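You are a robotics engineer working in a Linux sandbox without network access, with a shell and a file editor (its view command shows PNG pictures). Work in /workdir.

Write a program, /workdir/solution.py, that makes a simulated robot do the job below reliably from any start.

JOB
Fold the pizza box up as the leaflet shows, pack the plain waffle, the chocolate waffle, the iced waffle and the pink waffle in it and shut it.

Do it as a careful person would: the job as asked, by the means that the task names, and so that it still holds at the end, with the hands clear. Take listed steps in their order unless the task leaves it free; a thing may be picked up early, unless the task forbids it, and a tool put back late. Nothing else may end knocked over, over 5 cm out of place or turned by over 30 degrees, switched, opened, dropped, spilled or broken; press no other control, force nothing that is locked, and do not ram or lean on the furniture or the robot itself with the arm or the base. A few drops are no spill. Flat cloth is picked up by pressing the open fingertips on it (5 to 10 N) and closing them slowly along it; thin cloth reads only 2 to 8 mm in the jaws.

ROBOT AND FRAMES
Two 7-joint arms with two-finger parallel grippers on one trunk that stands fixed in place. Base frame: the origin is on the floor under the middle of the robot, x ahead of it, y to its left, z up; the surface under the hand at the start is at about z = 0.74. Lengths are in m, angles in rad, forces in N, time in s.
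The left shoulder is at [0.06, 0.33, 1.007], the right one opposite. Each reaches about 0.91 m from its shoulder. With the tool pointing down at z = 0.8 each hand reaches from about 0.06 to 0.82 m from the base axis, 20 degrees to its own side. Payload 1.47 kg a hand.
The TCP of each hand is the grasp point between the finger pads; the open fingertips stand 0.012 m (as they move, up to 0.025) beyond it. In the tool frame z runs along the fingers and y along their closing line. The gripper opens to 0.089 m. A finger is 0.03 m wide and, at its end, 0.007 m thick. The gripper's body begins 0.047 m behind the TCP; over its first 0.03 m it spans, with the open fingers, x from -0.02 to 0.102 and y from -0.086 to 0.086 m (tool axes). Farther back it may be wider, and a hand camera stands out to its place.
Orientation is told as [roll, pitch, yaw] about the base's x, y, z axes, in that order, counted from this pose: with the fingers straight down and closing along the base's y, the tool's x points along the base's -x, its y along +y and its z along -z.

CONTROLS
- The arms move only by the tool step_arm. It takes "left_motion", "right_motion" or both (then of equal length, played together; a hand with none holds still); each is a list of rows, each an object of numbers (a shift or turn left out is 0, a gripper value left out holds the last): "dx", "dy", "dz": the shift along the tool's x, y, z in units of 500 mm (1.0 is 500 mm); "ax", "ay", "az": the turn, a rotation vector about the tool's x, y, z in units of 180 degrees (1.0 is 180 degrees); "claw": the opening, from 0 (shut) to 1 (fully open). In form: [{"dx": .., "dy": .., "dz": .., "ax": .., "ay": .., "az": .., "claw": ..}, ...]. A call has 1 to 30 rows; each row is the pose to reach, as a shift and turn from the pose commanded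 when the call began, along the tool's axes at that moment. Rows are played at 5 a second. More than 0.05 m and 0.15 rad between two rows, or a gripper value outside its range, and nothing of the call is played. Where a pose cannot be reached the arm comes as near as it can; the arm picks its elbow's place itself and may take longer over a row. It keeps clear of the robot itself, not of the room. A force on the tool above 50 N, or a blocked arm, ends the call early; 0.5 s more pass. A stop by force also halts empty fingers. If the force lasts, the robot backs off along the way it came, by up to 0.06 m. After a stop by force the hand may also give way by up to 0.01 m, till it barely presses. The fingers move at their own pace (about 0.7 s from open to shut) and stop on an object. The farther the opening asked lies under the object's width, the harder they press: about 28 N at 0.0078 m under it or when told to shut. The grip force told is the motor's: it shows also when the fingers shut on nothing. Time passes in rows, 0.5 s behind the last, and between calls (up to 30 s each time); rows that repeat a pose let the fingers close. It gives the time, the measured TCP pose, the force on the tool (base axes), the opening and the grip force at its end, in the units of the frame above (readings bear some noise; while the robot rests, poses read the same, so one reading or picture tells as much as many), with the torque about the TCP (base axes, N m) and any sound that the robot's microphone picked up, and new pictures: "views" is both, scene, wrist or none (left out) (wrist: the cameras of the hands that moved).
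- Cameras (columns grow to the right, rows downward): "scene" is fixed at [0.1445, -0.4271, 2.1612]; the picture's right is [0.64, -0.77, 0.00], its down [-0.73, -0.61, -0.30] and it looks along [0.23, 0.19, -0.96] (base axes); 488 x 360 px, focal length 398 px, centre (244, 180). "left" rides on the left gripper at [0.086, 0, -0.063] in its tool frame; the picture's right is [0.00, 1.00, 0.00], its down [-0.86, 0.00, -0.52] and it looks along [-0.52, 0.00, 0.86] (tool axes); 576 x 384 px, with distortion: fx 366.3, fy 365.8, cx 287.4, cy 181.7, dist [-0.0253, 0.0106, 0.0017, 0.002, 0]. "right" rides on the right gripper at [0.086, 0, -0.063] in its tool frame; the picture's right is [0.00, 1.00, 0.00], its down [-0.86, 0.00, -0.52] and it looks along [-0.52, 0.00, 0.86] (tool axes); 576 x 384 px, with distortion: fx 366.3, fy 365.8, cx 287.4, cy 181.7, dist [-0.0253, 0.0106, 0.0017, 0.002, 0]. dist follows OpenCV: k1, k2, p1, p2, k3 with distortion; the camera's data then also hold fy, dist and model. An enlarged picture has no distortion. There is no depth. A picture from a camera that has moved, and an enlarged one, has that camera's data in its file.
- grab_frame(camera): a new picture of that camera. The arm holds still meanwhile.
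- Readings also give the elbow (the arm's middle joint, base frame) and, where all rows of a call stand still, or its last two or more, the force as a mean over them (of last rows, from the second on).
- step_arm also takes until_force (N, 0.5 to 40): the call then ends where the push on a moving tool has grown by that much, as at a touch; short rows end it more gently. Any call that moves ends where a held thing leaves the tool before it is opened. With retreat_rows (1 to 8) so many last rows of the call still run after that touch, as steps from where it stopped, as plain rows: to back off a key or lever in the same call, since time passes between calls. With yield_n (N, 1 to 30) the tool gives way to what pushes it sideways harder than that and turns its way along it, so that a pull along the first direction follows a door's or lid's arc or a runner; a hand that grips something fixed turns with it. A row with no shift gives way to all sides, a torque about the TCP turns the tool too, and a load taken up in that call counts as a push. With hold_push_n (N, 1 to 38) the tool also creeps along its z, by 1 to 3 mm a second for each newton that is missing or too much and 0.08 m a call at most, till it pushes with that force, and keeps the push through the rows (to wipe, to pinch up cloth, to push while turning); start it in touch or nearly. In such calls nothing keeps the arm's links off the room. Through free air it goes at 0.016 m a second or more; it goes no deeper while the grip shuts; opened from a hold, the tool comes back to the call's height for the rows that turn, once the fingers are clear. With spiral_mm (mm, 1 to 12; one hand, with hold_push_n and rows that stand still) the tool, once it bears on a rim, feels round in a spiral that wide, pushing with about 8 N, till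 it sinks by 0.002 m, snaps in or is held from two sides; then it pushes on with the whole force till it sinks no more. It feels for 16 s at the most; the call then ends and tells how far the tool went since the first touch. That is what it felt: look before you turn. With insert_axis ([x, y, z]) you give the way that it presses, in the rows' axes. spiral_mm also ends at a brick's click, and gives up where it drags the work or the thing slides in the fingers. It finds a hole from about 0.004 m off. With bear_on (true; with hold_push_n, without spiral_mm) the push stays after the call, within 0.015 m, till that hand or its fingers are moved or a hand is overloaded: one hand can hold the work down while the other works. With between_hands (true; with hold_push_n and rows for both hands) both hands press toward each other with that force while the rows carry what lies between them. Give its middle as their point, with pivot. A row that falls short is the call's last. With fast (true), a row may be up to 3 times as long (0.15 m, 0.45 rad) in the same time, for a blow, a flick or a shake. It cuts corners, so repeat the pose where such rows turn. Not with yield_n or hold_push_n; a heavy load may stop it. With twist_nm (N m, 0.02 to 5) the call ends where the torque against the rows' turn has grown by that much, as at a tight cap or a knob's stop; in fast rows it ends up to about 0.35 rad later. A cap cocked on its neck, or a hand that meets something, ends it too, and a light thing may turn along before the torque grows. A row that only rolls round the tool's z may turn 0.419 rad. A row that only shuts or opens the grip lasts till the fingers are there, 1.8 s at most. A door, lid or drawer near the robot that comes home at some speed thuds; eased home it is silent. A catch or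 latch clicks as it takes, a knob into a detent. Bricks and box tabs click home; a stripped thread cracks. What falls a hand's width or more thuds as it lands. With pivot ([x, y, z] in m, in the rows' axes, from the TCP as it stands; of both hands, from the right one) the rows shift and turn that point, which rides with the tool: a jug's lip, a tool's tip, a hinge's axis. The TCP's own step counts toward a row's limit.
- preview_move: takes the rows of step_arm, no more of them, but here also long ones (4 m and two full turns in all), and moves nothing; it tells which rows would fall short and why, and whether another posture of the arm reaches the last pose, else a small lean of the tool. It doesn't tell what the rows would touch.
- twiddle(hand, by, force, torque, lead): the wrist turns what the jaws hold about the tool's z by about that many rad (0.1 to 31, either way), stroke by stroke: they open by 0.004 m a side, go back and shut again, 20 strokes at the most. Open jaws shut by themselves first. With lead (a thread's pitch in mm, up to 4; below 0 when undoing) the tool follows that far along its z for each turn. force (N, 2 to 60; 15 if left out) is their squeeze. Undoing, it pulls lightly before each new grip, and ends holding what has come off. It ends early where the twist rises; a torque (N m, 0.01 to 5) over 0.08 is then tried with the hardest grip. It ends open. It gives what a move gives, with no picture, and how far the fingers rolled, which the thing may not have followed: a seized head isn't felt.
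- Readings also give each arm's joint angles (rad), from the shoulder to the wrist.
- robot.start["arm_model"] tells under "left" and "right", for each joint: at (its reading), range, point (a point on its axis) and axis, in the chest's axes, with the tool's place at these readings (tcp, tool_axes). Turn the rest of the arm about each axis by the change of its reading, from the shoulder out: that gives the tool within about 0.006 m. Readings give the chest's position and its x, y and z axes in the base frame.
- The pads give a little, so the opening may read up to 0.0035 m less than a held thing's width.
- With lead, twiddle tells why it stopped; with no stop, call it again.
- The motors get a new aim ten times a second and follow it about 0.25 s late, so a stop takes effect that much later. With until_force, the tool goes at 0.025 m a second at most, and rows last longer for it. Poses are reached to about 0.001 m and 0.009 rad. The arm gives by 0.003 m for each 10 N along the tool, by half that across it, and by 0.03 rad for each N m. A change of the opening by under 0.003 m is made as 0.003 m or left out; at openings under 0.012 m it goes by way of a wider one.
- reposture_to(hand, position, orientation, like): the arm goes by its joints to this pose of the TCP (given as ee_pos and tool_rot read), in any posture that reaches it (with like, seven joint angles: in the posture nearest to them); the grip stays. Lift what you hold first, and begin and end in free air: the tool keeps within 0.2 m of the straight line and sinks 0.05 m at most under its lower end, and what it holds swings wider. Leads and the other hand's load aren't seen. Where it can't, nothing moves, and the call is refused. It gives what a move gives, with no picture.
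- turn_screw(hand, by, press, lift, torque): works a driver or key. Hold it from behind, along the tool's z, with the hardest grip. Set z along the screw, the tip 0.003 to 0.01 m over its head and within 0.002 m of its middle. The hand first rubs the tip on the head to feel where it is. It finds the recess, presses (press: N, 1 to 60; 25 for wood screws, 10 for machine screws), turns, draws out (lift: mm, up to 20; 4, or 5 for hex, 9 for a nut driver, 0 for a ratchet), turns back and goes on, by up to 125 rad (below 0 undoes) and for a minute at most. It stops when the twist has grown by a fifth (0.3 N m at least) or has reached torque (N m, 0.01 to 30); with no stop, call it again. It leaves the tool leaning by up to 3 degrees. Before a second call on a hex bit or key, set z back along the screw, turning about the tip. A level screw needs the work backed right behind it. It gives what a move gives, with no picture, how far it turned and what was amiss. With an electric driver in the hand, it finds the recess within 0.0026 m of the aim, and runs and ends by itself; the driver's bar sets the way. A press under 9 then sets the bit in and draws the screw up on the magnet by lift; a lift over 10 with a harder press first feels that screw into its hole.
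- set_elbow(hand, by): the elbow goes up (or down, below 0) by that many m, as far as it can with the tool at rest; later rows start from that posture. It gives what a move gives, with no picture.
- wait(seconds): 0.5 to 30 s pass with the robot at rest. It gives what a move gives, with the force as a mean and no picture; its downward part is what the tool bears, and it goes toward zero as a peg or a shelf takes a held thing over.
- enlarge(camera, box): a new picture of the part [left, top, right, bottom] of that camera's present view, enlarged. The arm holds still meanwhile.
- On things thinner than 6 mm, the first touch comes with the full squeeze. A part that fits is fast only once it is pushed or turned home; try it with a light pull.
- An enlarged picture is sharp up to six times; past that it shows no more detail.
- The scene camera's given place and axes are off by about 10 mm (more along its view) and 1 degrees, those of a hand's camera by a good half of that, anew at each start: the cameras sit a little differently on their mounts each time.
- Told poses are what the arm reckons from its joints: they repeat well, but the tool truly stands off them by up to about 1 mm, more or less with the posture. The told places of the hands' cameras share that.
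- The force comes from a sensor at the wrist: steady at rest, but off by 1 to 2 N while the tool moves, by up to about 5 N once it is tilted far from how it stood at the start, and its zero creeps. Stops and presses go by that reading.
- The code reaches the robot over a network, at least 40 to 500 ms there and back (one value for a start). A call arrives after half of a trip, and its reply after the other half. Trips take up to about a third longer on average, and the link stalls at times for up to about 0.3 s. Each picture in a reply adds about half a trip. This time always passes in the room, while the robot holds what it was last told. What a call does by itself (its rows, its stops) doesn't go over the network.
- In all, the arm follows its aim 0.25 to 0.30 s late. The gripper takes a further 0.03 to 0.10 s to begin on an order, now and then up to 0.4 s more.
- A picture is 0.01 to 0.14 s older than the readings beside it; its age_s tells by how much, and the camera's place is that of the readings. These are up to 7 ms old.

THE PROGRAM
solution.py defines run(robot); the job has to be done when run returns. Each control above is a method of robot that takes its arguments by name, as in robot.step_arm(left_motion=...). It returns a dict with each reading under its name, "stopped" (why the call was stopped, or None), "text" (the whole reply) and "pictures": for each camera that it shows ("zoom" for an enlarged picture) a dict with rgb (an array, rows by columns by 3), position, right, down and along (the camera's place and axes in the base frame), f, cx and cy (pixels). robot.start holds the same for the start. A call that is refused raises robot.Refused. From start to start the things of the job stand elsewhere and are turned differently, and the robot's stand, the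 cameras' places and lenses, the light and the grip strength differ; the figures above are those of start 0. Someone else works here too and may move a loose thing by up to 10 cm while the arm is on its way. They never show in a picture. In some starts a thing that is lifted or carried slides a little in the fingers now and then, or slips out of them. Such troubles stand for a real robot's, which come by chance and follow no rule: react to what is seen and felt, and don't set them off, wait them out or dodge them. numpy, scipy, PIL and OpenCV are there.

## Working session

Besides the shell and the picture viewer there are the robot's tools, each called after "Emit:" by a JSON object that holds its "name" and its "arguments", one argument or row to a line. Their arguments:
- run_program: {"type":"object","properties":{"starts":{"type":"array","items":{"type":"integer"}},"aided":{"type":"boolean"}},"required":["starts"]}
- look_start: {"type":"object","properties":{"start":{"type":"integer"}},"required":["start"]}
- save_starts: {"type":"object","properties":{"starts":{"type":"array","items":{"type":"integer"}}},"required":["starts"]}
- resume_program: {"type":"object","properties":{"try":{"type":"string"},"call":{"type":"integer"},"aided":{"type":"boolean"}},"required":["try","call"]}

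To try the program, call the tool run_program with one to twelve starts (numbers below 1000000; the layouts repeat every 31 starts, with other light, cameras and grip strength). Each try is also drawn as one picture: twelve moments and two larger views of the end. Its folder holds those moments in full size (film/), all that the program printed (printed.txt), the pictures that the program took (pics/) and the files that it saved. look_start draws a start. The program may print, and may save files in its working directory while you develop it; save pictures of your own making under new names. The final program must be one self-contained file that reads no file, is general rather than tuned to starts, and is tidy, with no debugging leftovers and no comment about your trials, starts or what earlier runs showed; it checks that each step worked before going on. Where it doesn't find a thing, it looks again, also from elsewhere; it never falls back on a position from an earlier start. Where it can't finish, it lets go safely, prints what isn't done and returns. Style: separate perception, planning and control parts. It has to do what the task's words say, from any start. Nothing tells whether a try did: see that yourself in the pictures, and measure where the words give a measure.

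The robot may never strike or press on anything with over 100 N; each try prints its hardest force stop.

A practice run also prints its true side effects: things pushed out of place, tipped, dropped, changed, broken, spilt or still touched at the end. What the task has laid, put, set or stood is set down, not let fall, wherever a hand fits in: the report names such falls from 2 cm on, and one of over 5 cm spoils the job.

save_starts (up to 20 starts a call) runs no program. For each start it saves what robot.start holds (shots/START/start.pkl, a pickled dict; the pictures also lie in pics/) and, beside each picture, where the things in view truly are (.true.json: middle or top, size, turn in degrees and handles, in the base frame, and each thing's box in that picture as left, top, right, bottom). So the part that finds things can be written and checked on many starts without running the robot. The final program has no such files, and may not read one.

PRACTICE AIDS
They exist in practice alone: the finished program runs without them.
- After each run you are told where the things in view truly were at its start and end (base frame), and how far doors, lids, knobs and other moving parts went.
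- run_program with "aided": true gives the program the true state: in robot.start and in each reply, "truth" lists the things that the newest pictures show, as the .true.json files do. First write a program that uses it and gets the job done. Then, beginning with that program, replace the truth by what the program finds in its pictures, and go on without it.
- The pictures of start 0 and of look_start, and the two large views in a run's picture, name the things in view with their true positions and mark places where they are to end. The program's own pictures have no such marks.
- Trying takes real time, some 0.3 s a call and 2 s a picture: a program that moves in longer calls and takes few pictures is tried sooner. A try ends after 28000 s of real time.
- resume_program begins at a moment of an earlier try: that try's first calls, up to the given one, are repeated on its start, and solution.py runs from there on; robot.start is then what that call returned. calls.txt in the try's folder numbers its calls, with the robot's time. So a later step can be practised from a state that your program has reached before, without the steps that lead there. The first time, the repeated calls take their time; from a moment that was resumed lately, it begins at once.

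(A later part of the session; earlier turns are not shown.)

```bash
cd /workdir; sed -n 331,600p src/d_planning.py
```

```text
    def over(lid, radius):
        return pusher(lid_point(91, lid, radius, 1.5), -45, vec(0, *(1.5 * heading(180 - lid))))

    def stop(v, height=42):
        return Way(vec(0, v, height), leaning(42, V, U), vec(0, TIP_HALF_THICKNESS, TIP))

    def tucking(ajar, radius, press=0):
        return Way(lid_point(90, 90 - ajar, radius, -20), tilted(21 - ajar, U), vec(0, -30, fingertip(60)), 60, vec(0, *(press * heading(ajar))))

    def pressing(ajar, press=0):
        return Way(lid_point(90, 90 - ajar, 160, 1.5), tilted(-8 - ajar, U), vec(0, 34, fingertip(60)), 60, UP * press)

    def backed(ways, step):
        return Stroke({"left": ways, "right": [behind.but(force=-0.8 * way.force * (1, 1, 0)) for way in ways]}, step)

    outside = lid_point(lid_rest, 0, LID_LENGTH, 0) - 30 * V
    behind = pusher(vec(0, -HALF_LENGTH - CARD / 2, 35), -50)
    return Step("shut", "right", None, [
        Stroke({"left": [stop(115, 110), stop(115), stop(109)]}, 20),
        Stroke({"right": [pusher(outside + UP * 70, -20), pusher(outside, -30), pusher(outside - UP * 35, -45)]}, 30),
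        Stroke({"right": [pusher(lid_point(lid_rest - 6, 0, 182, 1.5), -45)] + [pusher(lid_point(wall, lid, 180, 1.5), -45) for wall, lid in (
            (lid_rest + 5, 3), (50, 4), (65, 6), (80, 8)) if wall > lid_rest]}, 12),
        Stroke({"right": [over(12, 170), over(25, 140), over(35, 110), over(45, 90), over(52, 75), over(58, 70)]}, 10),
        Stroke({"left": [stop(140), stop(150, 200)]}, 40),
        Stroke({"left": [tucking(45, 235).lifted(30), tucking(45, 235)]}, 40),
        Stroke({"left": [tucking(35, 232), tucking(25, 232)]}, 12),
        Stroke({"right": [pusher(vec(0, v, z), -50) for v, z in ((-100, 100), (-135, 60), (-125, 35))] + [behind]}, 15),
        backed([tucking(15, 232)], 12),
        backed([tucking(14, 215, 1), tucking(14, 206, 4), tucking(14, 200, 6), tucking(11, 200, 6), tucking(8, 200, 5), tucking(8, 212)], 3),
        backed([pressing(8), pressing(4, 1), pressing(0, 2)], 5),
        backed([pressing(0).lifted(60)], 12),
        Stroke({"right": [behind.shifted(-30 * V), behind.shifted(vec(0, -70, 110))]}, 30)],
        {"lid": 92, "back wall": 89, "flap": 88})


def grasp(floor, lean, flip, endwise=False):
    """The jaws round a waffle, in its own frame; the hand leans away from its camera."""
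    camera_side, width = (flip * U, WAFFLE_LENGTH) if endwise else (flip * V, WAFFLE_WIDTH)
    slant = np.sin(np.radians(lean))
    return Way(camera_side * 18 * slant + UP * (floor + 3 + TIP_HALF_WIDTH * slant), leaning(lean, -camera_side, camera_side),
               vec(0, 0, fingertip(width - 4)), width)


def slots(turn):
    """Four places for waffles in the box; the two that are far from the left shoulder come first."""
    return [Frame(0, -2, turn).place(Frame(u, v, 0)) for v in (-44, 44) for u in (36.5, -36.5)]


def packing_step(turn, lean):
    ways = [slot.carry(grasp(CARD, min(lean, 10) if i > 1 else lean, -1)).shifted(-UP * TABLE_Z) for i, slot in enumerate(slots(turn))]
    return Step("packing", "left", None, [Stroke({"left": ways}, 30)], {})


# Each stage lists the forms in which it can be done, the best first.
FOLDING = [*([side_step(which, lean) for lean in (36, 30)] for which in SIGN),
           *([ear_step(which, "front", lean) for lean in (0, 12)] for which in SIGN),
           [front_step()],
           *([ear_step(which, "back", 0)] for which in SIGN),
           [flap_step(lean) for lean in (26, 35, 45, 52)],
           [lid_step(True)],
           *([wing_step(which, lean) for lean in (36, 45, 52)] for which in SIGN),
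           [lid_step(False)]]
PACKING = [packing_step(turn, lean) for lean in (0, 10, 20) for turn in (0, 90)]
SHUTTING = [shut_step(28, sideways) for sideways in (0, 10)]
TUCKING_FROM = 5
LID_STATES = [{"back wall": wall, "lid": lid, "flap": flap} for wall, lid, flap in (
    (89, 91, 88), (28, 0, 47), (88, 84, 75), (88, 84, 30), (86, 74, 47), (84, 60, 47), (80, 42, 47), (70, 20, 47), (50, 5, 47), (15, 0, 47))]


# Holds for sliding the box. One hand pressed on the flat blank shifts it, and it takes two to turn it;
# once a side stands, the right hand's jaws take that.
SHIFTING_HOLDS = [{"right": Way(vec(0, -10, CARD), leaning(lean, -U, U), vec(-np.sign(lean) * TIP_HALF_WIDTH, 0, fingertip(FULL_GAP)),
                                FULL_GAP, UP * 20)} for lean in (0, 18, -18)]
TURNING_HOLDS = [{"left": pin("left", 0, 60, 14, 26), "right": pin("right", u, v, 14, lean)}
                 for u, v, lean in ((0, -230, 10), (60, -230, 0), (60, -130, 0))]
SIDE_HOLDS = {which + " side": [{"right": Way(vec(s * (HALF_WIDTH + 1), -25, 28), leaning(lean, -V, side * V), TIP_MIDDLE)}
                                for lean in (0, 20) for side in (1, -1)] for which, s in SIGN.items()}


class Stands:
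    """Many frames at once, in which the box could stand."""

    def __init__(self, frames):
        self.frames = frames
        self.origins = np.array([frame.origin for frame in frames])[:, None]
        self.axes = np.array([frame.axes.T for frame in frames])

    def outer(self, points):
        return np.asarray(points) @ self.axes + self.origins

    def spare_reach(self, hand, ways):
        return spare_reach(hand, self.outer([way.tcp for way in ways]), np.array([way.axes[:, 2] for way in ways]) @ self.axes).min(axis=1)


def rim_points(folds):
    return np.concatenate([np.linspace(start, end, 8) for polygon in faces(folds)[::2] for start, end in zip(polygon, np.roll(polygon, 1, axis=0))])


def lowest_points(points):
    """The lowest point in each small column, leaving out those over the middle of the box."""
    points = points[(np.abs(points[:, 0]) > 90) | (points[:, 1] > 95) | (points[:, 1] < -340)]
    points = points[np.argsort(points[:, 2])]
    return points[np.unique(np.round(points[:, :2] / 15), axis=0, return_index=True)[1]]


class Arranger:
    """Chooses the form of each step and where the box should stand for it, with as few drags as will do."""
    DRAG_COST = 2.0

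    def __init__(self, room, stages):
        self.room, self.stages = room, stages
        self.folds = list(itertools.accumulate((forms[0].result for forms in stages), lambda a, b: {**a, **b}, initial={}))
        near = TABLE_GRID.points()[room.within_table > 0][:, 0].min()
        self.stands = Stands([Frame(*values) for values in itertools.product(
            np.arange(near + 85, near + 330, 16), np.arange(-420, 180, 20), np.arange(-35, 36, 7))])
        self.prospects = self._prospects(self.stands, 0)

    def margins(self, step, folds, stands):
        """By how much the step keeps within reach, clear of the room and on the table, at each stand."""
        ways = {hand: [way for stroke in step.strokes for way in stroke.ways.get(hand, ())] for hand in HANDS}
        ways[OTHER[step.worker]] += [step.grip] if step.grip else []
        every = ways["left"] + ways["right"]
        swept = lowest_points(np.concatenate([rim_points(folds)] + [hand_points(way, 200) for way in every]))
        borne = [ZERO, -95 * V, step.grip.point if step.grip else ZERO]
        edges = [ZERO] + [way.point for way in every if way.point[2] < 1 and way.force[:2].any()]
        return np.min([stands.spare_reach(hand, ways[hand]) - 10 for hand in HANDS if ways[hand]] + [
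            self.room.clearance(stands.outer(swept)).min(axis=1),
            (TABLE_GRID.lookup(self.room.within_table, stands.outer(borne)) - (75, 35, 25)).min(axis=1),
            np.abs(TABLE_GRID.lookup(self.room.within_table, stands.outer(edges)) - 6).min(axis=1) * 4 - 42], axis=0)

    def _costs(self, stage, stands):
        margins = np.array([self.margins(step, self.folds[stage], stands) for step in self.stages[stage]])
        costs = np.clip(15 - margins, 0, None) / 10 + 2 * np.clip(2 - margins, 0, None) + 0.3 * np.arange(len(margins))[:, None]
        step = self.stages[stage][0]
        if step.grip:
            reach = np.linalg.norm((stands.outer([step.grip.point])[:, 0] - SHOULDER[OTHER[step.worker]])[:, :2], axis=1)
            costs += np.clip(reach - step.grip_reach, 0, None) / 10
        return costs

    def _prospects(self, stands, first, known=None):
        """For each stage, the least cost of it and all later ones if the box stands so when it begins."""
        prospects = {len(self.stages): np.zeros(len(stands.frames))}
        for stage in reversed(range(first, len(self.stages))):
            elsewhere = (known or prospects)[stage + 1].min() + self.DRAG_COST
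            prospects[stage] = self._costs(stage, stands).min(axis=0) + np.minimum(prospects[stage + 1], elsewhere)
        return prospects

    def form(self, stage, frame):
        return self.stages[stage][int(np.argmin(self._costs(stage, Stands([frame]))))]

    def hold_for(self, holds, frames):
        """The first of the holds that the hands can keep through these frames, if any."""
        path = Stands(frames)
        for hold in holds:
            if all(path.spare_reach(hand, [way]).min() > 8 and all(abs(lean_and_roll(hand, frames[i].carry(way))[1]) < 125 for i in (0, -1))
                   and self.room.clearance(path.outer(hand_points(way.but(gap=max(way.gap, 36)), 200))).min() > -8 for hand, way in hold.items()):
                return hold
        return None

    def drag(self, stage, frame, folds, leave):
        """A hold and the frames through which to slide the box to a better stand, or None if it stands well enough.

        With `leave`, the box is to go some way off in any case.
        """
        staying = self._prospects(Stands([frame]), stage, self.prospects)[stage][0] + 12 * leave
        apart = np.array([frame.apart(goal) for goal in self.stands.frames])
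        side_holds = [hold for side, holds in SIDE_HOLDS.items() if folds.get(side) for hold in holds]
        shifts = (apart[:, 1] <= 3.6) & (not side_holds)
        costs = self.prospects[stage] + apart @ (0.003, 0.01) + self.DRAG_COST * (1 if side_holds else 2 - 0.3 * shifts)
        costs[apart @ (1, 2) < (60 if leave else 12)] = np.inf
        if not side_holds and not self.hold_for(TURNING_HOLDS, [frame]):
            costs[~shifts] = np.inf
        outline = lowest_points(rim_points(folds))
        for i in np.argsort(costs)[:600]:
            if costs[i] >= staying:
                break
            goal = replace(self.stands.frames[i], turn=frame.turn) if shifts[i] else self.stands.frames[i]
            frames = [frame.toward(goal, share) for share in np.linspace(0, 1, 9)]
            clearances = self.room.clearance(Stands(frames).outer(outline)).min(axis=1)
            if clearances.min() >= min(clearances[0], clearances[-1], 0) - 3:
                hold = self.hold_for(side_holds or (SHIFTING_HOLDS if shifts[i] else TURNING_HOLDS), frames)
                if hold:
                    return hold, frames
        return None


@dataclass(frozen=True)
class Carry:
    """How to take a waffle (see grasp), and where to set it down."""
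    lean: float
    flip: int
    endwise: bool
    goal: Waffle


class Packer:
    """Chooses how the left hand takes each waffle and where it puts it."""
    APPROACH, RELEASE = 14.0, 6.0

    def __init__(self, room, box, waffles):
        self.room, self.box, self.waffles = room, box, waffles

    def headroom(self, points, name):
        """How far the points keep from the box's walls, its lid and the other waffles."""
        blocks = [(self.box.place(Frame(u, v, 0)), half) for u, v, half in (
            (101.5, 0, (2, 107, 50)), (-101.5, 0, (2, 107, 50)), (0, 103, (102, 5, 51)), (0, -104, (102, 2, 50)), (0, -250, (102, 110, 150)))]
        blocks += [(waffle.frame, (WAFFLE_WIDTH / 2, WAFFLE_LENGTH / 2, waffle.floor + WAFFLE_HEIGHT))
                   for other, waffle in self.waffles.items() if other != name]
        return min((np.abs(frame.inner(points)) - half).max(axis=1).min() for frame, half in blocks)

    def strain(self, name, waffle, lean, flip, endwise, spread):
        """The cost of that grasp at that place, with the jaws `spread` wider; infinite where it can't be done."""
        way = waffle.frame.carry(grasp(waffle.floor, lean, flip, endwise))
        reach = min(spare_reach("left", way.tcp + UP * height, way.axes[:, 2]) for height in (0, 80))
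        roll = abs(lean_and_roll("left", way)[1])
        if reach < 4 or roll > 125:
            return np.inf
        points = hand_points(way.but(gap=min(way.gap + spread, FULL_GAP)), 13)
        points = points[points[:, 2] < TABLE_Z + 260]
        room = min(self.headroom(points, name), (TABLE_GRID.lookup(self.room.from_stand, points) + 0.45 * (points[:, 2] - TABLE_Z)).min() - 10)
        return lean / 30 + max(0, roll - 90) / 30 + max(0, 15 - reach) / 10 + max(0, 2 - room) ** 2 if room > -2.5 else np.inf

    def takes(self, name, leans, endwise):
        """The ways in which that waffle can be taken: (cost, lean, flip)."""
        options = [(self.strain(name, self.waffles[name], lean, flip, endwise, self.APPROACH), lean, flip) for lean in leans for flip in (1, -1)]
        return sorted(option for option in options if option[0] < np.inf)

    def free_slots(self, names, turn):
        """As many slots as there are names, the farthest from all other waffles."""
        others = [waffle.frame for name, waffle in self.waffles.items() if name not in names]
        frames = [self.box.place(slot) for slot in slots(turn)]
        return sorted(frames, key=lambda frame: -min([frame.apart(other)[0] for other in others], default=0))[:len(names)]

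    def plan(self, names, turn):
        """The cost of packing these waffles and the carry for the first, with the free slots shared out best among them."""
        goals, leans = [Waffle(frame, CARD) for frame in self.free_slots(names, turn)], (0, 10, 20, 30)
        puts = [{lean: self.strain(names[0], goal, lean, -1, False, self.RELEASE) for lean in leans} for goal in goals]
        table = []
        for name in names:
            takes = self.takes(name, leans, False)
            table.append([min([(cost + put[lean], Carry(lean, flip, False, goal)) for cost, lean, flip in takes]
                              + [(min(20 + min(put.values()), 100), None)], key=lambda option: option[0]) for goal, put in zip(goals, puts)])
        order = min(itertools.permutations(range(len(goals))), key=lambda order: sum(row[i][0] for row, i in zip(table, order)))
        return min(sum(row[i][0] for row, i in zip(table, order)), 1000), table[0][order[0]][1]

    def relay(self, name):
        """A carry to a free spot on the table, from where the waffle can be taken in any way."""
        takes = sorted((cost + 2 * endwise, lean, flip, endwise) for endwise in (False, True)
                       for cost, lean, flip in self.takes(name, (0, 10, 20, 30, 38, 45), endwise))
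        if not takes:
            raise Trouble(f"the hand can't get at the {name} waffle")
        _, lean, flip, endwise = takes[0]
        room, start = self.room, self.waffles[name].frame.origin
        spots = TABLE_GRID.points()[::6, ::6][np.minimum.reduce([room.within_table, room.from_board, room.from_stand])[::6, ::6] > 65]
        for spot in sorted(spots, key=lambda spot: np.linalg.norm(spot - start)):
            outward = spot - SHOULDER["left"]
            if not 300 < np.linalg.norm(outward[:2]) < 660 or self.headroom(spot[None], name) < 90 or np.abs(self.box.inner(spot)).max() < 110:
                continue
            goal = Waffle(Frame(*spot[:2], angle_of(outward) + (180 if endwise else 90)), 0.0)
            if (self.strain(name, goal, lean, -1, endwise, self.APPROACH) < np.inf
                    and min(self.strain(name, goal, 0, flip, False, self.APPROACH) for flip in (1, -1)) < 1):
                return Carry(lean, flip, endwise, goal)
        raise Trouble(f"there is no free spot for the {name} waffle")
```

```bash
cd /workdir; cat src/e_control.py
```

```text
# ========================================================================= control

class Chain:
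    """One arm's kinematics (m, rad), for working out how far it gives under a load."""
    JOINT_GIVE = vec(1.0, 0.86, 1.09, 1.29, 1.7, 1.2, 1.2) * 1e-3
    GREATEST_GIVE = 32.5

    def __init__(self, start, hand):
        model = start["arm_model"][hand]
        chest, origin = np.array(start["chest axes"]).T, np.array(start["chest position"])
        self.zero = np.array(model["at"])
        self.lowest, self.highest = np.array(model["range"]).T
        self.points = np.array(model["point"]) @ chest.T + origin
        self.joint_axes = np.array([unit(axis) for axis in model["axis"]]) @ chest.T
        self.tcp = chest @ model["tcp"] + origin
        self.axes = Rotation.from_matrix(chest @ np.array(model["tool_axes"]).T).as_matrix()

    def forward(self, joints):
        """The tool's place and axes, and the Jacobian."""
        turns = Rotation.from_rotvec(self.joint_axes * (joints - self.zero)[:, None]).as_matrix()
        turn, shift = np.eye(3), ZERO
        points, axes = np.empty((7, 3)), np.empty((7, 3))
        for i in range(7):
            points[i], axes[i] = turn @ self.points[i] + shift, turn @ self.joint_axes[i]
            turn = turn @ turns[i]
            shift = points[i] - turn @ self.points[i]
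        tcp = turn @ self.tcp + shift
        return tcp, turn @ self.axes, np.vstack([np.cross(axes, tcp - points).T, axes.T])

    def inverse(self, way, joints, rounds):
        """Joint angles near `joints` that reach the way, and the error that is left."""
        weights = vec(1, 1, 1, 0.3, 0.3, 0.3)
        for _ in range(rounds):
            tcp, axes, jacobian = self.forward(joints)
            error = weights * np.r_[way.tcp / 1000 - tcp, np.radians(turn_of(way.axes @ axes.T))]
            jacobian = jacobian * weights[:, None]
            change = jacobian.T @ np.linalg.solve(jacobian @ jacobian.T + 1e-4 * np.eye(6), error)
            size = np.abs(change).max()
            joints = np.clip(joints + change * min(1, 0.3 / (size + 1e-9)), self.lowest + 0.02, self.highest - 0.02)
            if size < 1e-4:
                break
        return joints, np.linalg.norm(error)

    def easy_posture(self, way):
        """A posture for the way with the elbow up and the wrist far from its stops."""
        seeds = [vec(first, 0.2, third, 1.4, 0, 1.2, last) for last in (-2, 0, 2) for first, third in ((0.5, 0), (0, 0.6))]
        found = [self.inverse(way, seed, 60) for seed in seeds]
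        return min(found, key=lambda f: 1000 * f[1] + 0.3 * (abs(f[0][2]) + abs(f[0][4])) + 3 * max(0, abs(f[0][6]) - 2.5))[0]

    def aim(self, way, joints):
        """What to command so that the tool, bearing the way's force, ends up on the way.

        An aim that lies too far off would count as a blocked arm, so a stretched arm presses a little less.
        """
        if not way.force.any():
            return way.tcp, way.axes
        jacobian = self.forward(self.inverse(way, joints, 6)[0])[2]
        torque = np.cross(way.axes @ way.tip / 1000, way.force)
        give = jacobian @ (self.JOINT_GIVE * (jacobian.T @ np.r_[way.force, torque]))
        along = way.axes[:, 2]
        shift = 1000 * give[:3] + 0.2 * way.force + 0.1 * along * (along @ way.force)
        share = min(1.0, self.GREATEST_GIVE / np.linalg.norm(shift))
        return way.tcp - share * shift, turn_by(-share * np.degrees(give[3:] + 0.029 * torque)) @ way.axes


class Arms:
    """Drives both hands along ways given in the robot's frame."""
    ROWS_A_CALL = 30
    TURN_A_ROW = 7.8
    TOOL_GIVE, PAD_GIVE = 0.2, 3.2
    HIGH = 270.0
    WINDING_JOINTS, WOUND_UP, NEAR_STOPS = [0, 2, 4], (1.7, 1.1, 1.7), (1.9, 2.6, 2.2)

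    def __init__(self, robot):
        self.robot = robot
        self.reading = robot.start
        self.clicks = 0
        self.chain = {hand: Chain(robot.start, hand) for hand in HANDS}
        self.way = {hand: self.measured(hand) for hand in HANDS}
        self.sent = {hand: (way.tcp, way.axes) for hand, way in self.way.items()}

    def measured(self, hand):
        axes = Rotation.from_euler("xyz", self.reading[hand + "_tool_rot"]).as_matrix() @ FINGERS_DOWN
        gap = float(np.clip(self.reading[hand + "_opening"] * 1000, 0, FULL_GAP))
        return Way(np.array(self.reading[hand + "_ee_pos"]) * 1000, axes, gap=gap)

    def force(self, hand):
        return np.array(self.reading.get(hand + "_mean force", self.reading[hand + "_ft_force"]))

    def overshoot(self, hand, way):
        """How far the edge that the finger bears on lies beyond where the way has it; nothing if it isn't felt."""
        direction = unit(way.force * (1, 1, 0))
        felt = self.force(hand) @ direction
        if felt < 0.4 * way.force @ direction:
            return ZERO
        beyond = (self.measured(hand).about(way.tip).point - way.point) @ direction + self.TOOL_GIVE * felt - self.PAD_GIVE
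        return direction * np.clip(beyond, -5, 5)

    def squeeze(self, hand):
        return self.reading[hand + "_grasp_force"]

    def joints(self, hand):
        return np.array(self.reading[hand + "_joint angles"])

    def picture(self, camera):
        return self._listen(self.robot.grab_frame(camera=camera))["pictures"][camera]

    def jump(self, hand, way):
        """Goes by the joints, through free air, into an easy posture."""
        orientation = Rotation.from_matrix(way.axes @ FINGERS_DOWN).as_euler("xyz")
        self.reading = self._listen(self.robot.reposture_to(hand=hand, position=(way.tcp / 1000).tolist(), orientation=orientation.tolist(),
                                                            like=self.chain[hand].easy_posture(way).tolist()))
        if self.reading["stopped"]:
            self._resume_from_here(hand)
            raise Trouble(f"the {hand} arm was stopped on its way")
        self.way[hand] = way.but(gap=self.way[hand].gap)
        self.sent[hand] = way.tcp, way.axes

    def move(self, ways, step=45.0, push=6.0, rest=0, until_force=None):
        """Leads each hand through its list of ways, in rows of at most `step` mm and `push` N.

        With `until_force` it ends at a touch, and tells whether there was one.
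        """
        rows = {hand: [] for hand in ways}
        for i in range(max(map(len, ways.values()))):
            legs = {hand: (self.way[hand], route[min(i, len(route) - 1)]) for hand, route in ways.items()}
            count = max(self._row_count(here, goal, step, push) for here, goal in legs.values())
            for hand, (here, goal) in legs.items():
                for k in range(count):
                    way = here.toward(goal, (k + 1) / count)
                    rows[hand].append((*self.chain[hand].aim(way, self.joints(hand)), way.gap))
                self.way[hand] = goal
        rows = {hand: poses + poses[-1:] * rest for hand, poses in rows.items()}
        while any(rows.values()):
            rows = self._play(rows, until_force)
            if rows is None:
                return True
        return False

    def travel(self, goals, height):
        """Takes hands through free air, at least `height` over the table."""
        try:
            self.move({hand: route(hand, self.way[hand], goal, height) for hand, goal in goals.items()})
        except Shortfall:
            self.move({hand: route(hand, self.way[hand], goal, 0) for hand, goal in goals.items()})
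        for hand in goals:
            here, (tcp, axes) = self.measured(hand), self.sent[hand]
            if np.linalg.norm(here.tcp - tcp) > 2 or np.linalg.norm(turn_of(here.axes.T @ axes)) > 1:
                self._resume_from_here(hand)

    def unwind(self, hand):
        """Brings an arm with wound-up joints into an easy posture, high over the table; a low hand goes there only if it must."""
        way = self.way[hand]
        if np.any(np.abs(self.joints(hand)[self.WINDING_JOINTS]) > (self.WOUND_UP if way.tcp[2] > TABLE_Z + self.HIGH else self.NEAR_STOPS)):
            high = within_reach(hand, raised(way, self.HIGH))
            with suppress(Shortfall, self.robot.Refused):
                self.move({hand: [high]})
                self.jump(hand, high)
            self.move({hand: [way]})

    def press(self, hand, grip):
        """Comes down from hovering, feeling for anything in the way, and presses.

        The result is the grip, corrected for where the card was met and for how far the arm really gives.
        """
        if self.move({hand: [grip.lifted(7)]}, 10, until_force=4):
            raise Trouble("something is in the way of the hand")
        idle, wanted = self.force(hand), grip.force[2]
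        self.move({hand: [grip.lifted(2), grip.but(force=0.55 * grip.force)]}, 4, rest=2)
        if not wanted:
            return grip
        grip = grip.shifted(UP * np.clip(self.measured(hand).tcp[2] - grip.tcp[2], -3, 3))
        for share in (0.55, 1.0):
            felt = (self.force(hand) - idle)[2]
            if felt < 0.2 * wanted:
                raise Trouble("there is nothing under the hand")
            grip = grip.but(force=UP * np.clip(grip.force[2] * share * wanted / felt, 0.45 * wanted, 1.15 * wanted))
            self.move({hand: [grip]}, 4, rest=2)
        return grip

    def _listen(self, reply):
        self.clicks += sum(line.count("click") for line in reply["text"].splitlines() if line.startswith("heard"))
        return reply

    def _row_count(self, here, goal, step, push):
        return int(np.ceil(max(np.linalg.norm(goal.tcp - here.tcp) / step, np.linalg.norm(goal.point - here.about(goal.tip).point) / step,
                               np.linalg.norm(turn_of(here.axes.T @ goal.axes)) / self.TURN_A_ROW,
                               np.linalg.norm(goal.force - here.force) / push, 0.5) - 1e-6))

    def _play(self, rows, until_force):
        """Plays one call's worth of rows; gives those that are left, or None after a wanted touch."""
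        now = {hand: poses[:self.ROWS_A_CALL] for hand, poses in rows.items()}
        arguments = {hand + "_motion": [self._row(hand, *pose) for pose in poses] for hand, poses in now.items()}
        if until_force:
            arguments["until_force"] = until_force
        try:
            self.reading = self._listen(self.robot.step_arm(**arguments))
        except self.robot.Refused as refusal:
            for hand in rows:
                self.way[hand] = Way(*self.sent[hand], gap=self.way[hand].gap)
            raise Shortfall(f"a move was refused: {refusal}") from refusal
        text, stopped = self.reading["text"], self.reading["stopped"]
        shortfalls = np.array(re.findall(r"short by ([\d.]+) m and ([\d.]+) rad", text), float).reshape(-1, 2)
        if not stopped and np.all(shortfalls < (0.004, 0.03)):
            self.sent.update({hand: poses[-1][:2] for hand, poses in now.items()})
            return {hand: poses[self.ROWS_A_CALL:] for hand, poses in rows.items()}
        if stopped and "left the tool" in text:
            return self._rest_of(rows)
        for hand in rows:
            self._resume_from_here(hand)
        if not stopped:
            raise Shortfall("a pose is out of reach")
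        if not until_force:
            raise Trouble(f"a move was {stopped}")
        return None

    def _row(self, hand, tcp, axes, gap):
        start, start_axes = self.sent[hand]
        values = np.r_[start_axes.T @ (tcp - start) / 500, turn_of(start_axes.T @ axes) / 180, np.clip(gap / FULL_GAP, 0, 1)]
        return dict(zip(("dx", "dy", "dz", "ax", "ay", "az", "claw"), values.tolist()))

    def _rest_of(self, rows):
        """The rows that a call had not yet played when something slid off a finger."""
        reached = 0
        for hand, poses in rows.items():
            here = self.measured(hand)
            self.sent[hand] = here.tcp, here.axes
            misses = [np.linalg.norm(tcp - here.tcp) + 3 * np.linalg.norm(turn_of(axes.T @ here.axes))
                      for tcp, axes, _ in poses[:self.ROWS_A_CALL]]
            reached = max(reached, int(np.argmin(misses)))
        return {hand: poses[reached:] for hand, poses in rows.items()}

    def _resume_from_here(self, hand):
        here = self.measured(hand)
        self.way[hand] = here.but(gap=self.way[hand].gap)
        self.sent[hand] = here.tcp, here.axes
```

```bash
cd /workdir; cat src/f_job.py
```

```text
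# ============================================================================= job

class Job:
    """Folds, packs and shuts the box, looking before and after every step."""
    ATTEMPTS = 6
    BRACE = 0.65
    HOVER = 70.0
    CARRY = 70.0
    SHUT, AJAR = 6.0, 35.0

    def __init__(self, robot):
        self.arms = Arms(robot)
        self.cameras = {camera: Calibration() for camera in (*HANDS, "scene")}
        self.start_views = [View(camera, picture, self.cameras[camera]) for camera, picture in robot.start["pictures"].items()]
        self.folds, self.waffles, self.packed = {}, {}, set()
        self.box = self.room = self.arranger = None
        self.holding = False

    # ---- looking

    def view(self, camera):
        return View(camera, self.arms.picture(camera), self.cameras[camera])

    def travel(self, **goals):
        self.arms.travel(goals, max(polygon[:, 2].max() for polygon in faces(self.folds)) + 60)
        for hand in goals:
            self.arms.unwind(hand)

    def survey(self):
        """Finds the blank, calibrates the cameras on it and maps the table."""
        views = self.start_views
        for hand in ("right", "left"):
            self.arms.jump(hand, resting(hand))
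        views.append(self.view("scene"))
        for left, right in (((420, 150), (420, -420)), ((720, 150), (720, -330)), ((600, 330), (560, -680))):
            self.travel(left=viewing(vec(480, 200, TABLE_Z + 520), vec(*left, TABLE_Z), U),
                        right=viewing(vec(480, -380, TABLE_Z + 520), vec(*right, TABLE_Z), U))
            views += [self.view(hand) for hand in HANDS]
        views.append(self.view("scene"))
        self.travel(**{hand: resting(hand) for hand in HANDS})
        middle = search_box(views[3:], {}, range(-48, 49, 4))[0].outer(vec(0, -30, 0))
        for hand in HANDS:
            bearing = angle_of(middle - SHOULDER[hand])
            for roll, height in ((-70, 400), (0, 280), (70, 400)):
                with suppress(Shortfall):
                    self.travel(**{hand: watching(hand, middle, vec(*heading(bearing + roll), 0), height)})
                views.append(self.view(hand))
            self.travel(**{hand: resting(hand)})
        views.append(self.view("scene"))
        sighting = fit_box(views, search_box(views[-7:], {}, range(-48, 49, 4))[0], {}, (), tuple(self.cameras), (16, 10, 5, 3, 2))
        if sighting.agreement < 0.4:
            raise Trouble("the blank wasn't found")
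        self.box, self.room = sighting.frame, Room(views, sighting)
        self.arranger = Arranger(self.room, [*FOLDING, PACKING, SHUTTING])

    def locate(self, views):
        """Fits the box anew, and searches the table for it if it isn't where it was."""
        sighting = fit_box(views, self.box, self.folds, tuple(self.folds))
        if sighting.agreement < 0.35:
            found = search_box(views + [self.view("scene")], self.folds, self.box.turn + np.arange(-48, 49, 4))[0]
            elsewhere = fit_box(views, found, self.folds, tuple(self.folds))
            sighting = elsewhere if elsewhere.agreement > max(sighting.agreement, 0.15) + 0.03 else sighting
        if sighting.agreement < 0.08:
            raise Trouble("the box isn't to be seen")
        moved = self.box.apart(sighting.frame)[0]
        self.set_box(sighting.frame)
        return moved

    def set_box(self, frame):
        """Notes the box's new place; what lies in it has gone along."""
        self.waffles.update({name: Waffle(frame.place(waffle.frame.within(self.box)), CARD)
                             for name, waffle in self.waffles.items() if waffle.floor == CARD})
        self.box = frame

    def overlooking(self, hand, v):
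        """The hand's camera over the box, on its own side of `v`."""
        return watching(hand, self.box.outer(vec(-10, v + SIDE[hand] * 60, 0)), self.box.axes @ U, aside=self.box.axes @ V * SIDE[hand] * 80)

    def overlook(self, hand, v):
        """A view from over the box, or from as near to there as the arm gets."""
        with suppress(Shortfall):
            self.travel(**{hand: self.overlooking(hand, v)})
        return self.view(hand)

    # ---- placing and folding the box

    def release(self, *hands):
        self.arms.move({hand: [self.arms.way[hand].lifted(1), self.arms.way[hand].lifted(7)] for hand in hands}, 5)
        self.arms.move({hand: [self.arms.way[hand].lifted(self.HOVER)] for hand in hands}, 30)

    def slide(self, hold, frames):
        """Slides the box through the frames, with the hands that the hold names."""
        def opened(way):
            return way if way.force.any() else way.but(gap=36.0)

        def dragging(ways):
            friction = -0.3 * ways[0].force[2] * unit(ways[-1].point - ways[0].point + UP * 5) * (1, 1, 0)
            return [way.but(force=way.force + friction) for way in ways[1:]] + ways[-1:]

        paths = {hand: [frame.carry(way) for frame in frames] for hand, way in hold.items()}
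        self.travel(**{hand: opened(paths[hand][0]).lifted(self.HOVER) if hand in paths else resting(hand) for hand in HANDS})
        for hand, ways in paths.items():
            self.arms.press(hand, opened(ways[0]))
        self.arms.move({hand: ways[:1] for hand, ways in paths.items()}, rest=2)
        self.arms.move({hand: dragging(ways) for hand, ways in paths.items()}, 12)
        self.set_box(frames[-1])
        self.arms.move({hand: [opened(ways[-1])] for hand, ways in paths.items()}, rest=1)
        self.release(*paths)
        if "left" in paths:
            self.travel(left=resting("left"))
        self.locate([self.overlook("right", 0)])

    def arrange(self, stage, leave=False):
        """Brings the box to where the coming steps have room; with `leave`, to another such place."""
        for attempt in range(self.ATTEMPTS):
            drag = self.arranger.drag(stage, self.box, self.folds, leave and not attempt)
            if not drag:
                return
            self.slide(*drag)

    def pin_down(self, step):
        """Brings the worker's camera over the box and has the other hand press the box on the table."""
        worker, holder = step.worker, OTHER[step.worker]
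        hover = self.box.carry(step.grip).lifted(self.HOVER)
        try:
            self.travel(**{worker: self.overlooking(worker, step.grip.point[1]), holder: hover})
            view = self.view(worker)
        except Shortfall:
            self.travel(**{worker: resting(worker), holder: hover})
            view = self.overlook(worker, step.grip.point[1])
        if self.locate([view]) > 12:
            raise Trouble("the box has been moved")
        grip = self.arms.press(holder, self.box.carry(step.grip))
        self.locate([self.view(worker)])
        return grip

    def play(self, step, grip=None):
        """Plays a step's strokes; a hand that holds the box braces against the other's push."""
        started, correction = set(), ZERO
        for stroke in step.strokes:
            ways = {hand: [self.box.carry(way).shifted(correction) for way in own] for hand, own in stroke.ways.items()}
            for hand in set(ways) - started:
                self.travel(**{hand: ways[hand][0]})
                started.add(hand)
            pushes = [way.force * (1, 1, 0) for own in ways.values() for way in own]
            if grip:
                ways[OTHER[step.worker]] = [grip.but(force=stroke.pinning * grip.force - self.BRACE * push) for push in pushes]
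            self.arms.move(ways, stroke.step, push=3, rest=int(np.any(pushes)))
            if stroke.feels_edge:
                correction = self.arms.overshoot(step.worker, ways[step.worker][-1])
            if stroke.feels_card and self.arms.measured(step.worker).gap < CARD / 3:
                raise Trouble("the flap isn't in the jaws")

    def took(self, step):
        """Tells whether the creases now stand as the step should leave them."""
        views = [self.overlook(step.worker, -200 if "back wall" in step.result else step.grip.point[1])]
        name, wanted = next(iter(step.result.items()))
        done = {**self.folds, **step.result}
        self.folds, before = done, self.folds
        self.locate(views)
        guesses = [{**done, name: angle} for angle in sorted(range(-45 if "ear" in name else 0, 136, 5), key=lambda angle: abs(angle - wanted))]
        angle = likeliest(views, [Sighting(self.box, folds) for folds in guesses]).folds[name]
        if self.arms.clicks < step.clicks or angle < 0.6 * wanted:
            self.folds = before
            return False
        return True

    def fold(self, stage):
        self.arms.clicks = 0
        for attempt in range(self.ATTEMPTS):
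            try:
                if attempt and FOLDING[stage][0].settles and self.took(FOLDING[stage][0]):
                    return
                self.arrange(stage, leave=attempt in (2, 4))
                step = self.arranger.form(stage, self.box)
                grip = self.pin_down(step)
                self.folds = {**dict.fromkeys(step.result, 0), **self.folds}
                self.play(step, grip)
                self.release(OTHER[step.worker])
                if self.took(step):
                    return
            except Trouble as trouble:
                self.recover(trouble)
        raise Trouble(f"the {FOLDING[stage][0].name} won't fold")

    def let_go(self):
        """Takes the load off both hands, sets down what they hold, opens them and lifts them clear."""
        with suppress(Trouble):
            if self.holding:
                way = self.arms.way["left"]
                self.arms.move({"left": [way.lifted(TABLE_Z + 3 - way.point[2])]}, 4, until_force=2.5)
        self.holding = False
        for hand in HANDS:
            way = self.arms.way[hand]
            opened = way.lifted(0 if way.gap else 12).but(gap=min(max(way.gap + 10, 30), FULL_GAP))
            if way.point[2] < TABLE_Z + 250:
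                with suppress(Trouble):
                    self.arms.move({hand: [way.lifted(0), opened.but(gap=way.gap), opened, opened, opened, opened.lifted(self.HOVER)]}, 15)
            elif CARD / 3 < self.arms.measured(hand).gap - way.gap:
                with suppress(Trouble):
                    self.arms.move({hand: [way.lifted(0).but(gap=FULL_GAP)]}, rest=5)
        for hand in HANDS:
            try:
                self.travel(**{hand: resting(hand)})
            except Trouble:
                with suppress(Trouble, self.arms.robot.Refused):
                    self.arms.jump(hand, resting(hand))

    def recover(self, trouble):
        print(f"trying again: {trouble}")
        self.let_go()
        self.locate([self.overlook("right", -30)])

    # ---- packing and shutting

    def find(self, names):
        """Looks for the waffles where the first was last seen, then over the board, the box and the table around."""
        board, box = self.room.board.origin, self.box.origin
        missing = list(names)
        last = [self.waffles[name].frame.origin for name in names[:1] if name in self.waffles]
        for point in last + [board, box, (board + box) / 2, board - U * 200, board + V * 150, board + U * 120, box + V * 200]:
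            top = unit((point - SHOULDER["left"]) * (1, 1, 0))
            with suppress(Shortfall):
                self.travel(left=watching("left", point - top * 30, top, 330, gap=FULL_GAP))
            view = self.view("left")
            seen = {name: find_waffle(view, name, point, 220, self.box) for name in missing}
            self.waffles.update({name: waffle for name, waffle in seen.items() if waffle})
            missing = [name for name in missing if not seen[name]]
            if not missing:
                return
        raise Trouble(f"the {missing[0]} waffle isn't to be seen")

    def lies_as_thought(self, name, lean, flip, endwise):
        """Hovers over the waffle, notes exactly where it lies and tells whether it was thought to lie there."""
        waffle = self.waffles[name]
        self.travel(left=waffle.frame.carry(grasp(waffle.floor, lean, flip, endwise)).lifted(self.HOVER).but(gap=FULL_GAP))
        seen = find_waffle(self.view("left"), name, waffle.frame.origin, 30, self.box, waffle.floor)
        turn = seen and wrap(seen.frame.turn - waffle.frame.turn, 180)
        as_thought = seen and seen.frame.apart(waffle.frame)[0] < 11 and abs(turn) < 12
        if not seen or not as_thought and waffle.floor != CARD:
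            raise Trouble(f"the {name} waffle isn't where it was")
        self.waffles[name] = replace(waffle, frame=replace(seen.frame, turn=waffle.frame.turn + turn))
        return as_thought

    def take(self, name, carry):
        """Grips the waffle softly and lifts it; gives the way in which it was gripped."""
        waffle = self.waffles[name]
        grip = waffle.frame.carry(grasp(waffle.floor, carry.lean, carry.flip, carry.endwise))
        opened = grip.but(gap=min(grip.gap + Packer.APPROACH, FULL_GAP))
        self.arms.move({"left": [opened.lifted(24)]}, 20)
        if self.arms.move({"left": [opened]}, 2, until_force=3):
            rise = self.arms.way["left"].tcp[2] - grip.tcp[2]
            if rise > BOARD_HEIGHT:
                raise Trouble(f"a finger met something beside the {name} waffle")
            grip = grip.lifted(rise + 1.5)
        for squeeze in (5, 8.2):
            held = grip.but(gap=grip.gap - squeeze)
            self.arms.move({"left": [held]}, rest=2)
            if self.arms.squeeze("left") > 1.5:
                break
        self.holding = True
        self.arms.move({"left": [held.lifted(10), held.lifted(self.CARRY - waffle.floor)]}, 12)
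        self.check_held(name)
        return held

    def check_held(self, name):
        if self.arms.squeeze("left") < 0.5:
            self.holding = False
            raise Trouble(f"the {name} waffle isn't in the fingers")

    def bring(self, name, carry, gap):
        """Carries the waffle over its goal, which follows the box; gives that goal and the way that sets it down there."""
        goal = carry.goal
        slot = goal.frame.within(self.box)
        for _ in range(self.ATTEMPTS):
            way = goal.frame.carry(grasp(goal.floor, carry.lean, -1, carry.endwise)).but(gap=gap)
            self.arms.travel({"left": way.lifted(self.CARRY - goal.floor)}, 0)
            self.check_held(name)
            if self.locate([self.view("right")]) < 6 or goal.floor != CARD:
                return goal, way
            goal = Waffle(self.box.place(slot), CARD)
        raise Trouble("the box doesn't stand still")

    def set_down(self, name, way, width):
        """Lowers the waffle till it is borne and lets it go; tells whether it came down all the way."""
        touched = self.arms.move({"left": [way.lifted(-1)]}, 3, until_force=2.5)
        self.check_held(name)
        if touched and self.arms.way["left"].tcp[2] > way.tcp[2] + WAFFLE_HEIGHT - 2:
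            self.arms.move({"left": [way.lifted(self.CARRY)]}, 10)
            return False
        opened = self.arms.way["left"].but(gap=min(width + Packer.RELEASE, FULL_GAP))
        self.arms.move({"left": [opened]}, rest=2)
        self.holding = False
        self.arms.move({"left": [opened.lifted(25), opened.lifted(self.HOVER)]}, 10)
        return True

    def carry_over(self, name, carry):
        """Takes the waffle to the carry's goal, or back to where it was if something is in the way there."""
        width = WAFFLE_LENGTH if carry.endwise else WAFFLE_WIDTH
        held = self.take(name, carry)
        goal, way = self.bring(name, carry, held.gap)
        if not self.set_down(name, way, width):
            self.arms.travel({"left": held.lifted(self.CARRY)}, 0)
            self.set_down(name, held, width)
            raise Trouble(f"the {name} waffle met something on its way down")
        self.waffles[name] = goal

    def pack_next(self, waiting, turn):
        """Packs the first of the waiting waffles, or brings it to where it can be taken better."""
        name = waiting[0]
        self.arrange(len(FOLDING))
        self.locate([self.overlook("right", -110)])
        packer = Packer(self.room, self.box, self.waffles)
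        carry = packer.plan(waiting, turn)[1] or packer.relay(name)
        if self.lies_as_thought(name, carry.lean, carry.flip, carry.endwise):
            self.carry_over(name, carry)
            if self.lies_as_thought(name, carry.lean, -1, carry.endwise) and carry.goal.floor == CARD:
                self.packed.add(name)

    def pack(self):
        self.arrange(len(FOLDING))
        self.locate([self.overlook("right", -110)])
        self.find(WAFFLES)
        turn = min((0, 90), key=lambda turn: Packer(self.room, self.box, self.waffles).plan(WAFFLES, turn)[0])
        for _ in range(self.ATTEMPTS * len(WAFFLES)):
            waiting = [name for name in WAFFLES if name not in self.packed]
            if not waiting:
                return
            try:
                self.pack_next(waiting, turn)
            except Trouble as trouble:
                self.recover(trouble)
                self.find(waiting)
        raise Trouble("not all the waffles are packed")

    def lid_opening(self):
        """How far the lid stands open, as seen from both hands."""
        with suppress(Shortfall):
            self.travel(left=self.overlooking("left", 0), right=self.overlooking("right", -110))
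        views = [self.view(hand) for hand in HANDS]
        sightings = [fit_box(views, self.box, {**self.folds, **state}, tuple(state)) for state in LID_STATES]
        seen = likeliest(views, sightings)
        self.set_box(seen.frame)
        self.folds = seen.folds
        return 180 - seen.folds["back wall"] - seen.folds["lid"]

    def shut(self):
        stage = len(FOLDING) + 1
        self.arrange(stage)
        for _ in range(self.ATTEMPTS):
            try:
                opening = self.lid_opening()
                if opening < self.SHUT and self.folds["flap"] > 50:
                    return
                step = self.arranger.form(stage, self.box)
                if opening < self.AJAR:
                    step = replace(step, strokes=step.strokes[TUCKING_FROM:])
                self.travel(left=self.box.carry(step.strokes[0].ways["left"][0]))
                if self.locate([self.view("right")]) > 12:
                    raise Trouble("the box has been moved")
                self.play(step)
            except Trouble as trouble:
                print(f"trying again: {trouble}")
                self.let_go()
        raise Trouble("the lid won't shut")


def run(robot):
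    job = Job(robot)
    try:
        job.survey()
        for stage in range(len(FOLDING)):
            job.fold(stage)
        job.pack()
        job.shut()
    except Trouble as trouble:
        print(f"not done: {trouble}")
    job.let_go()
```

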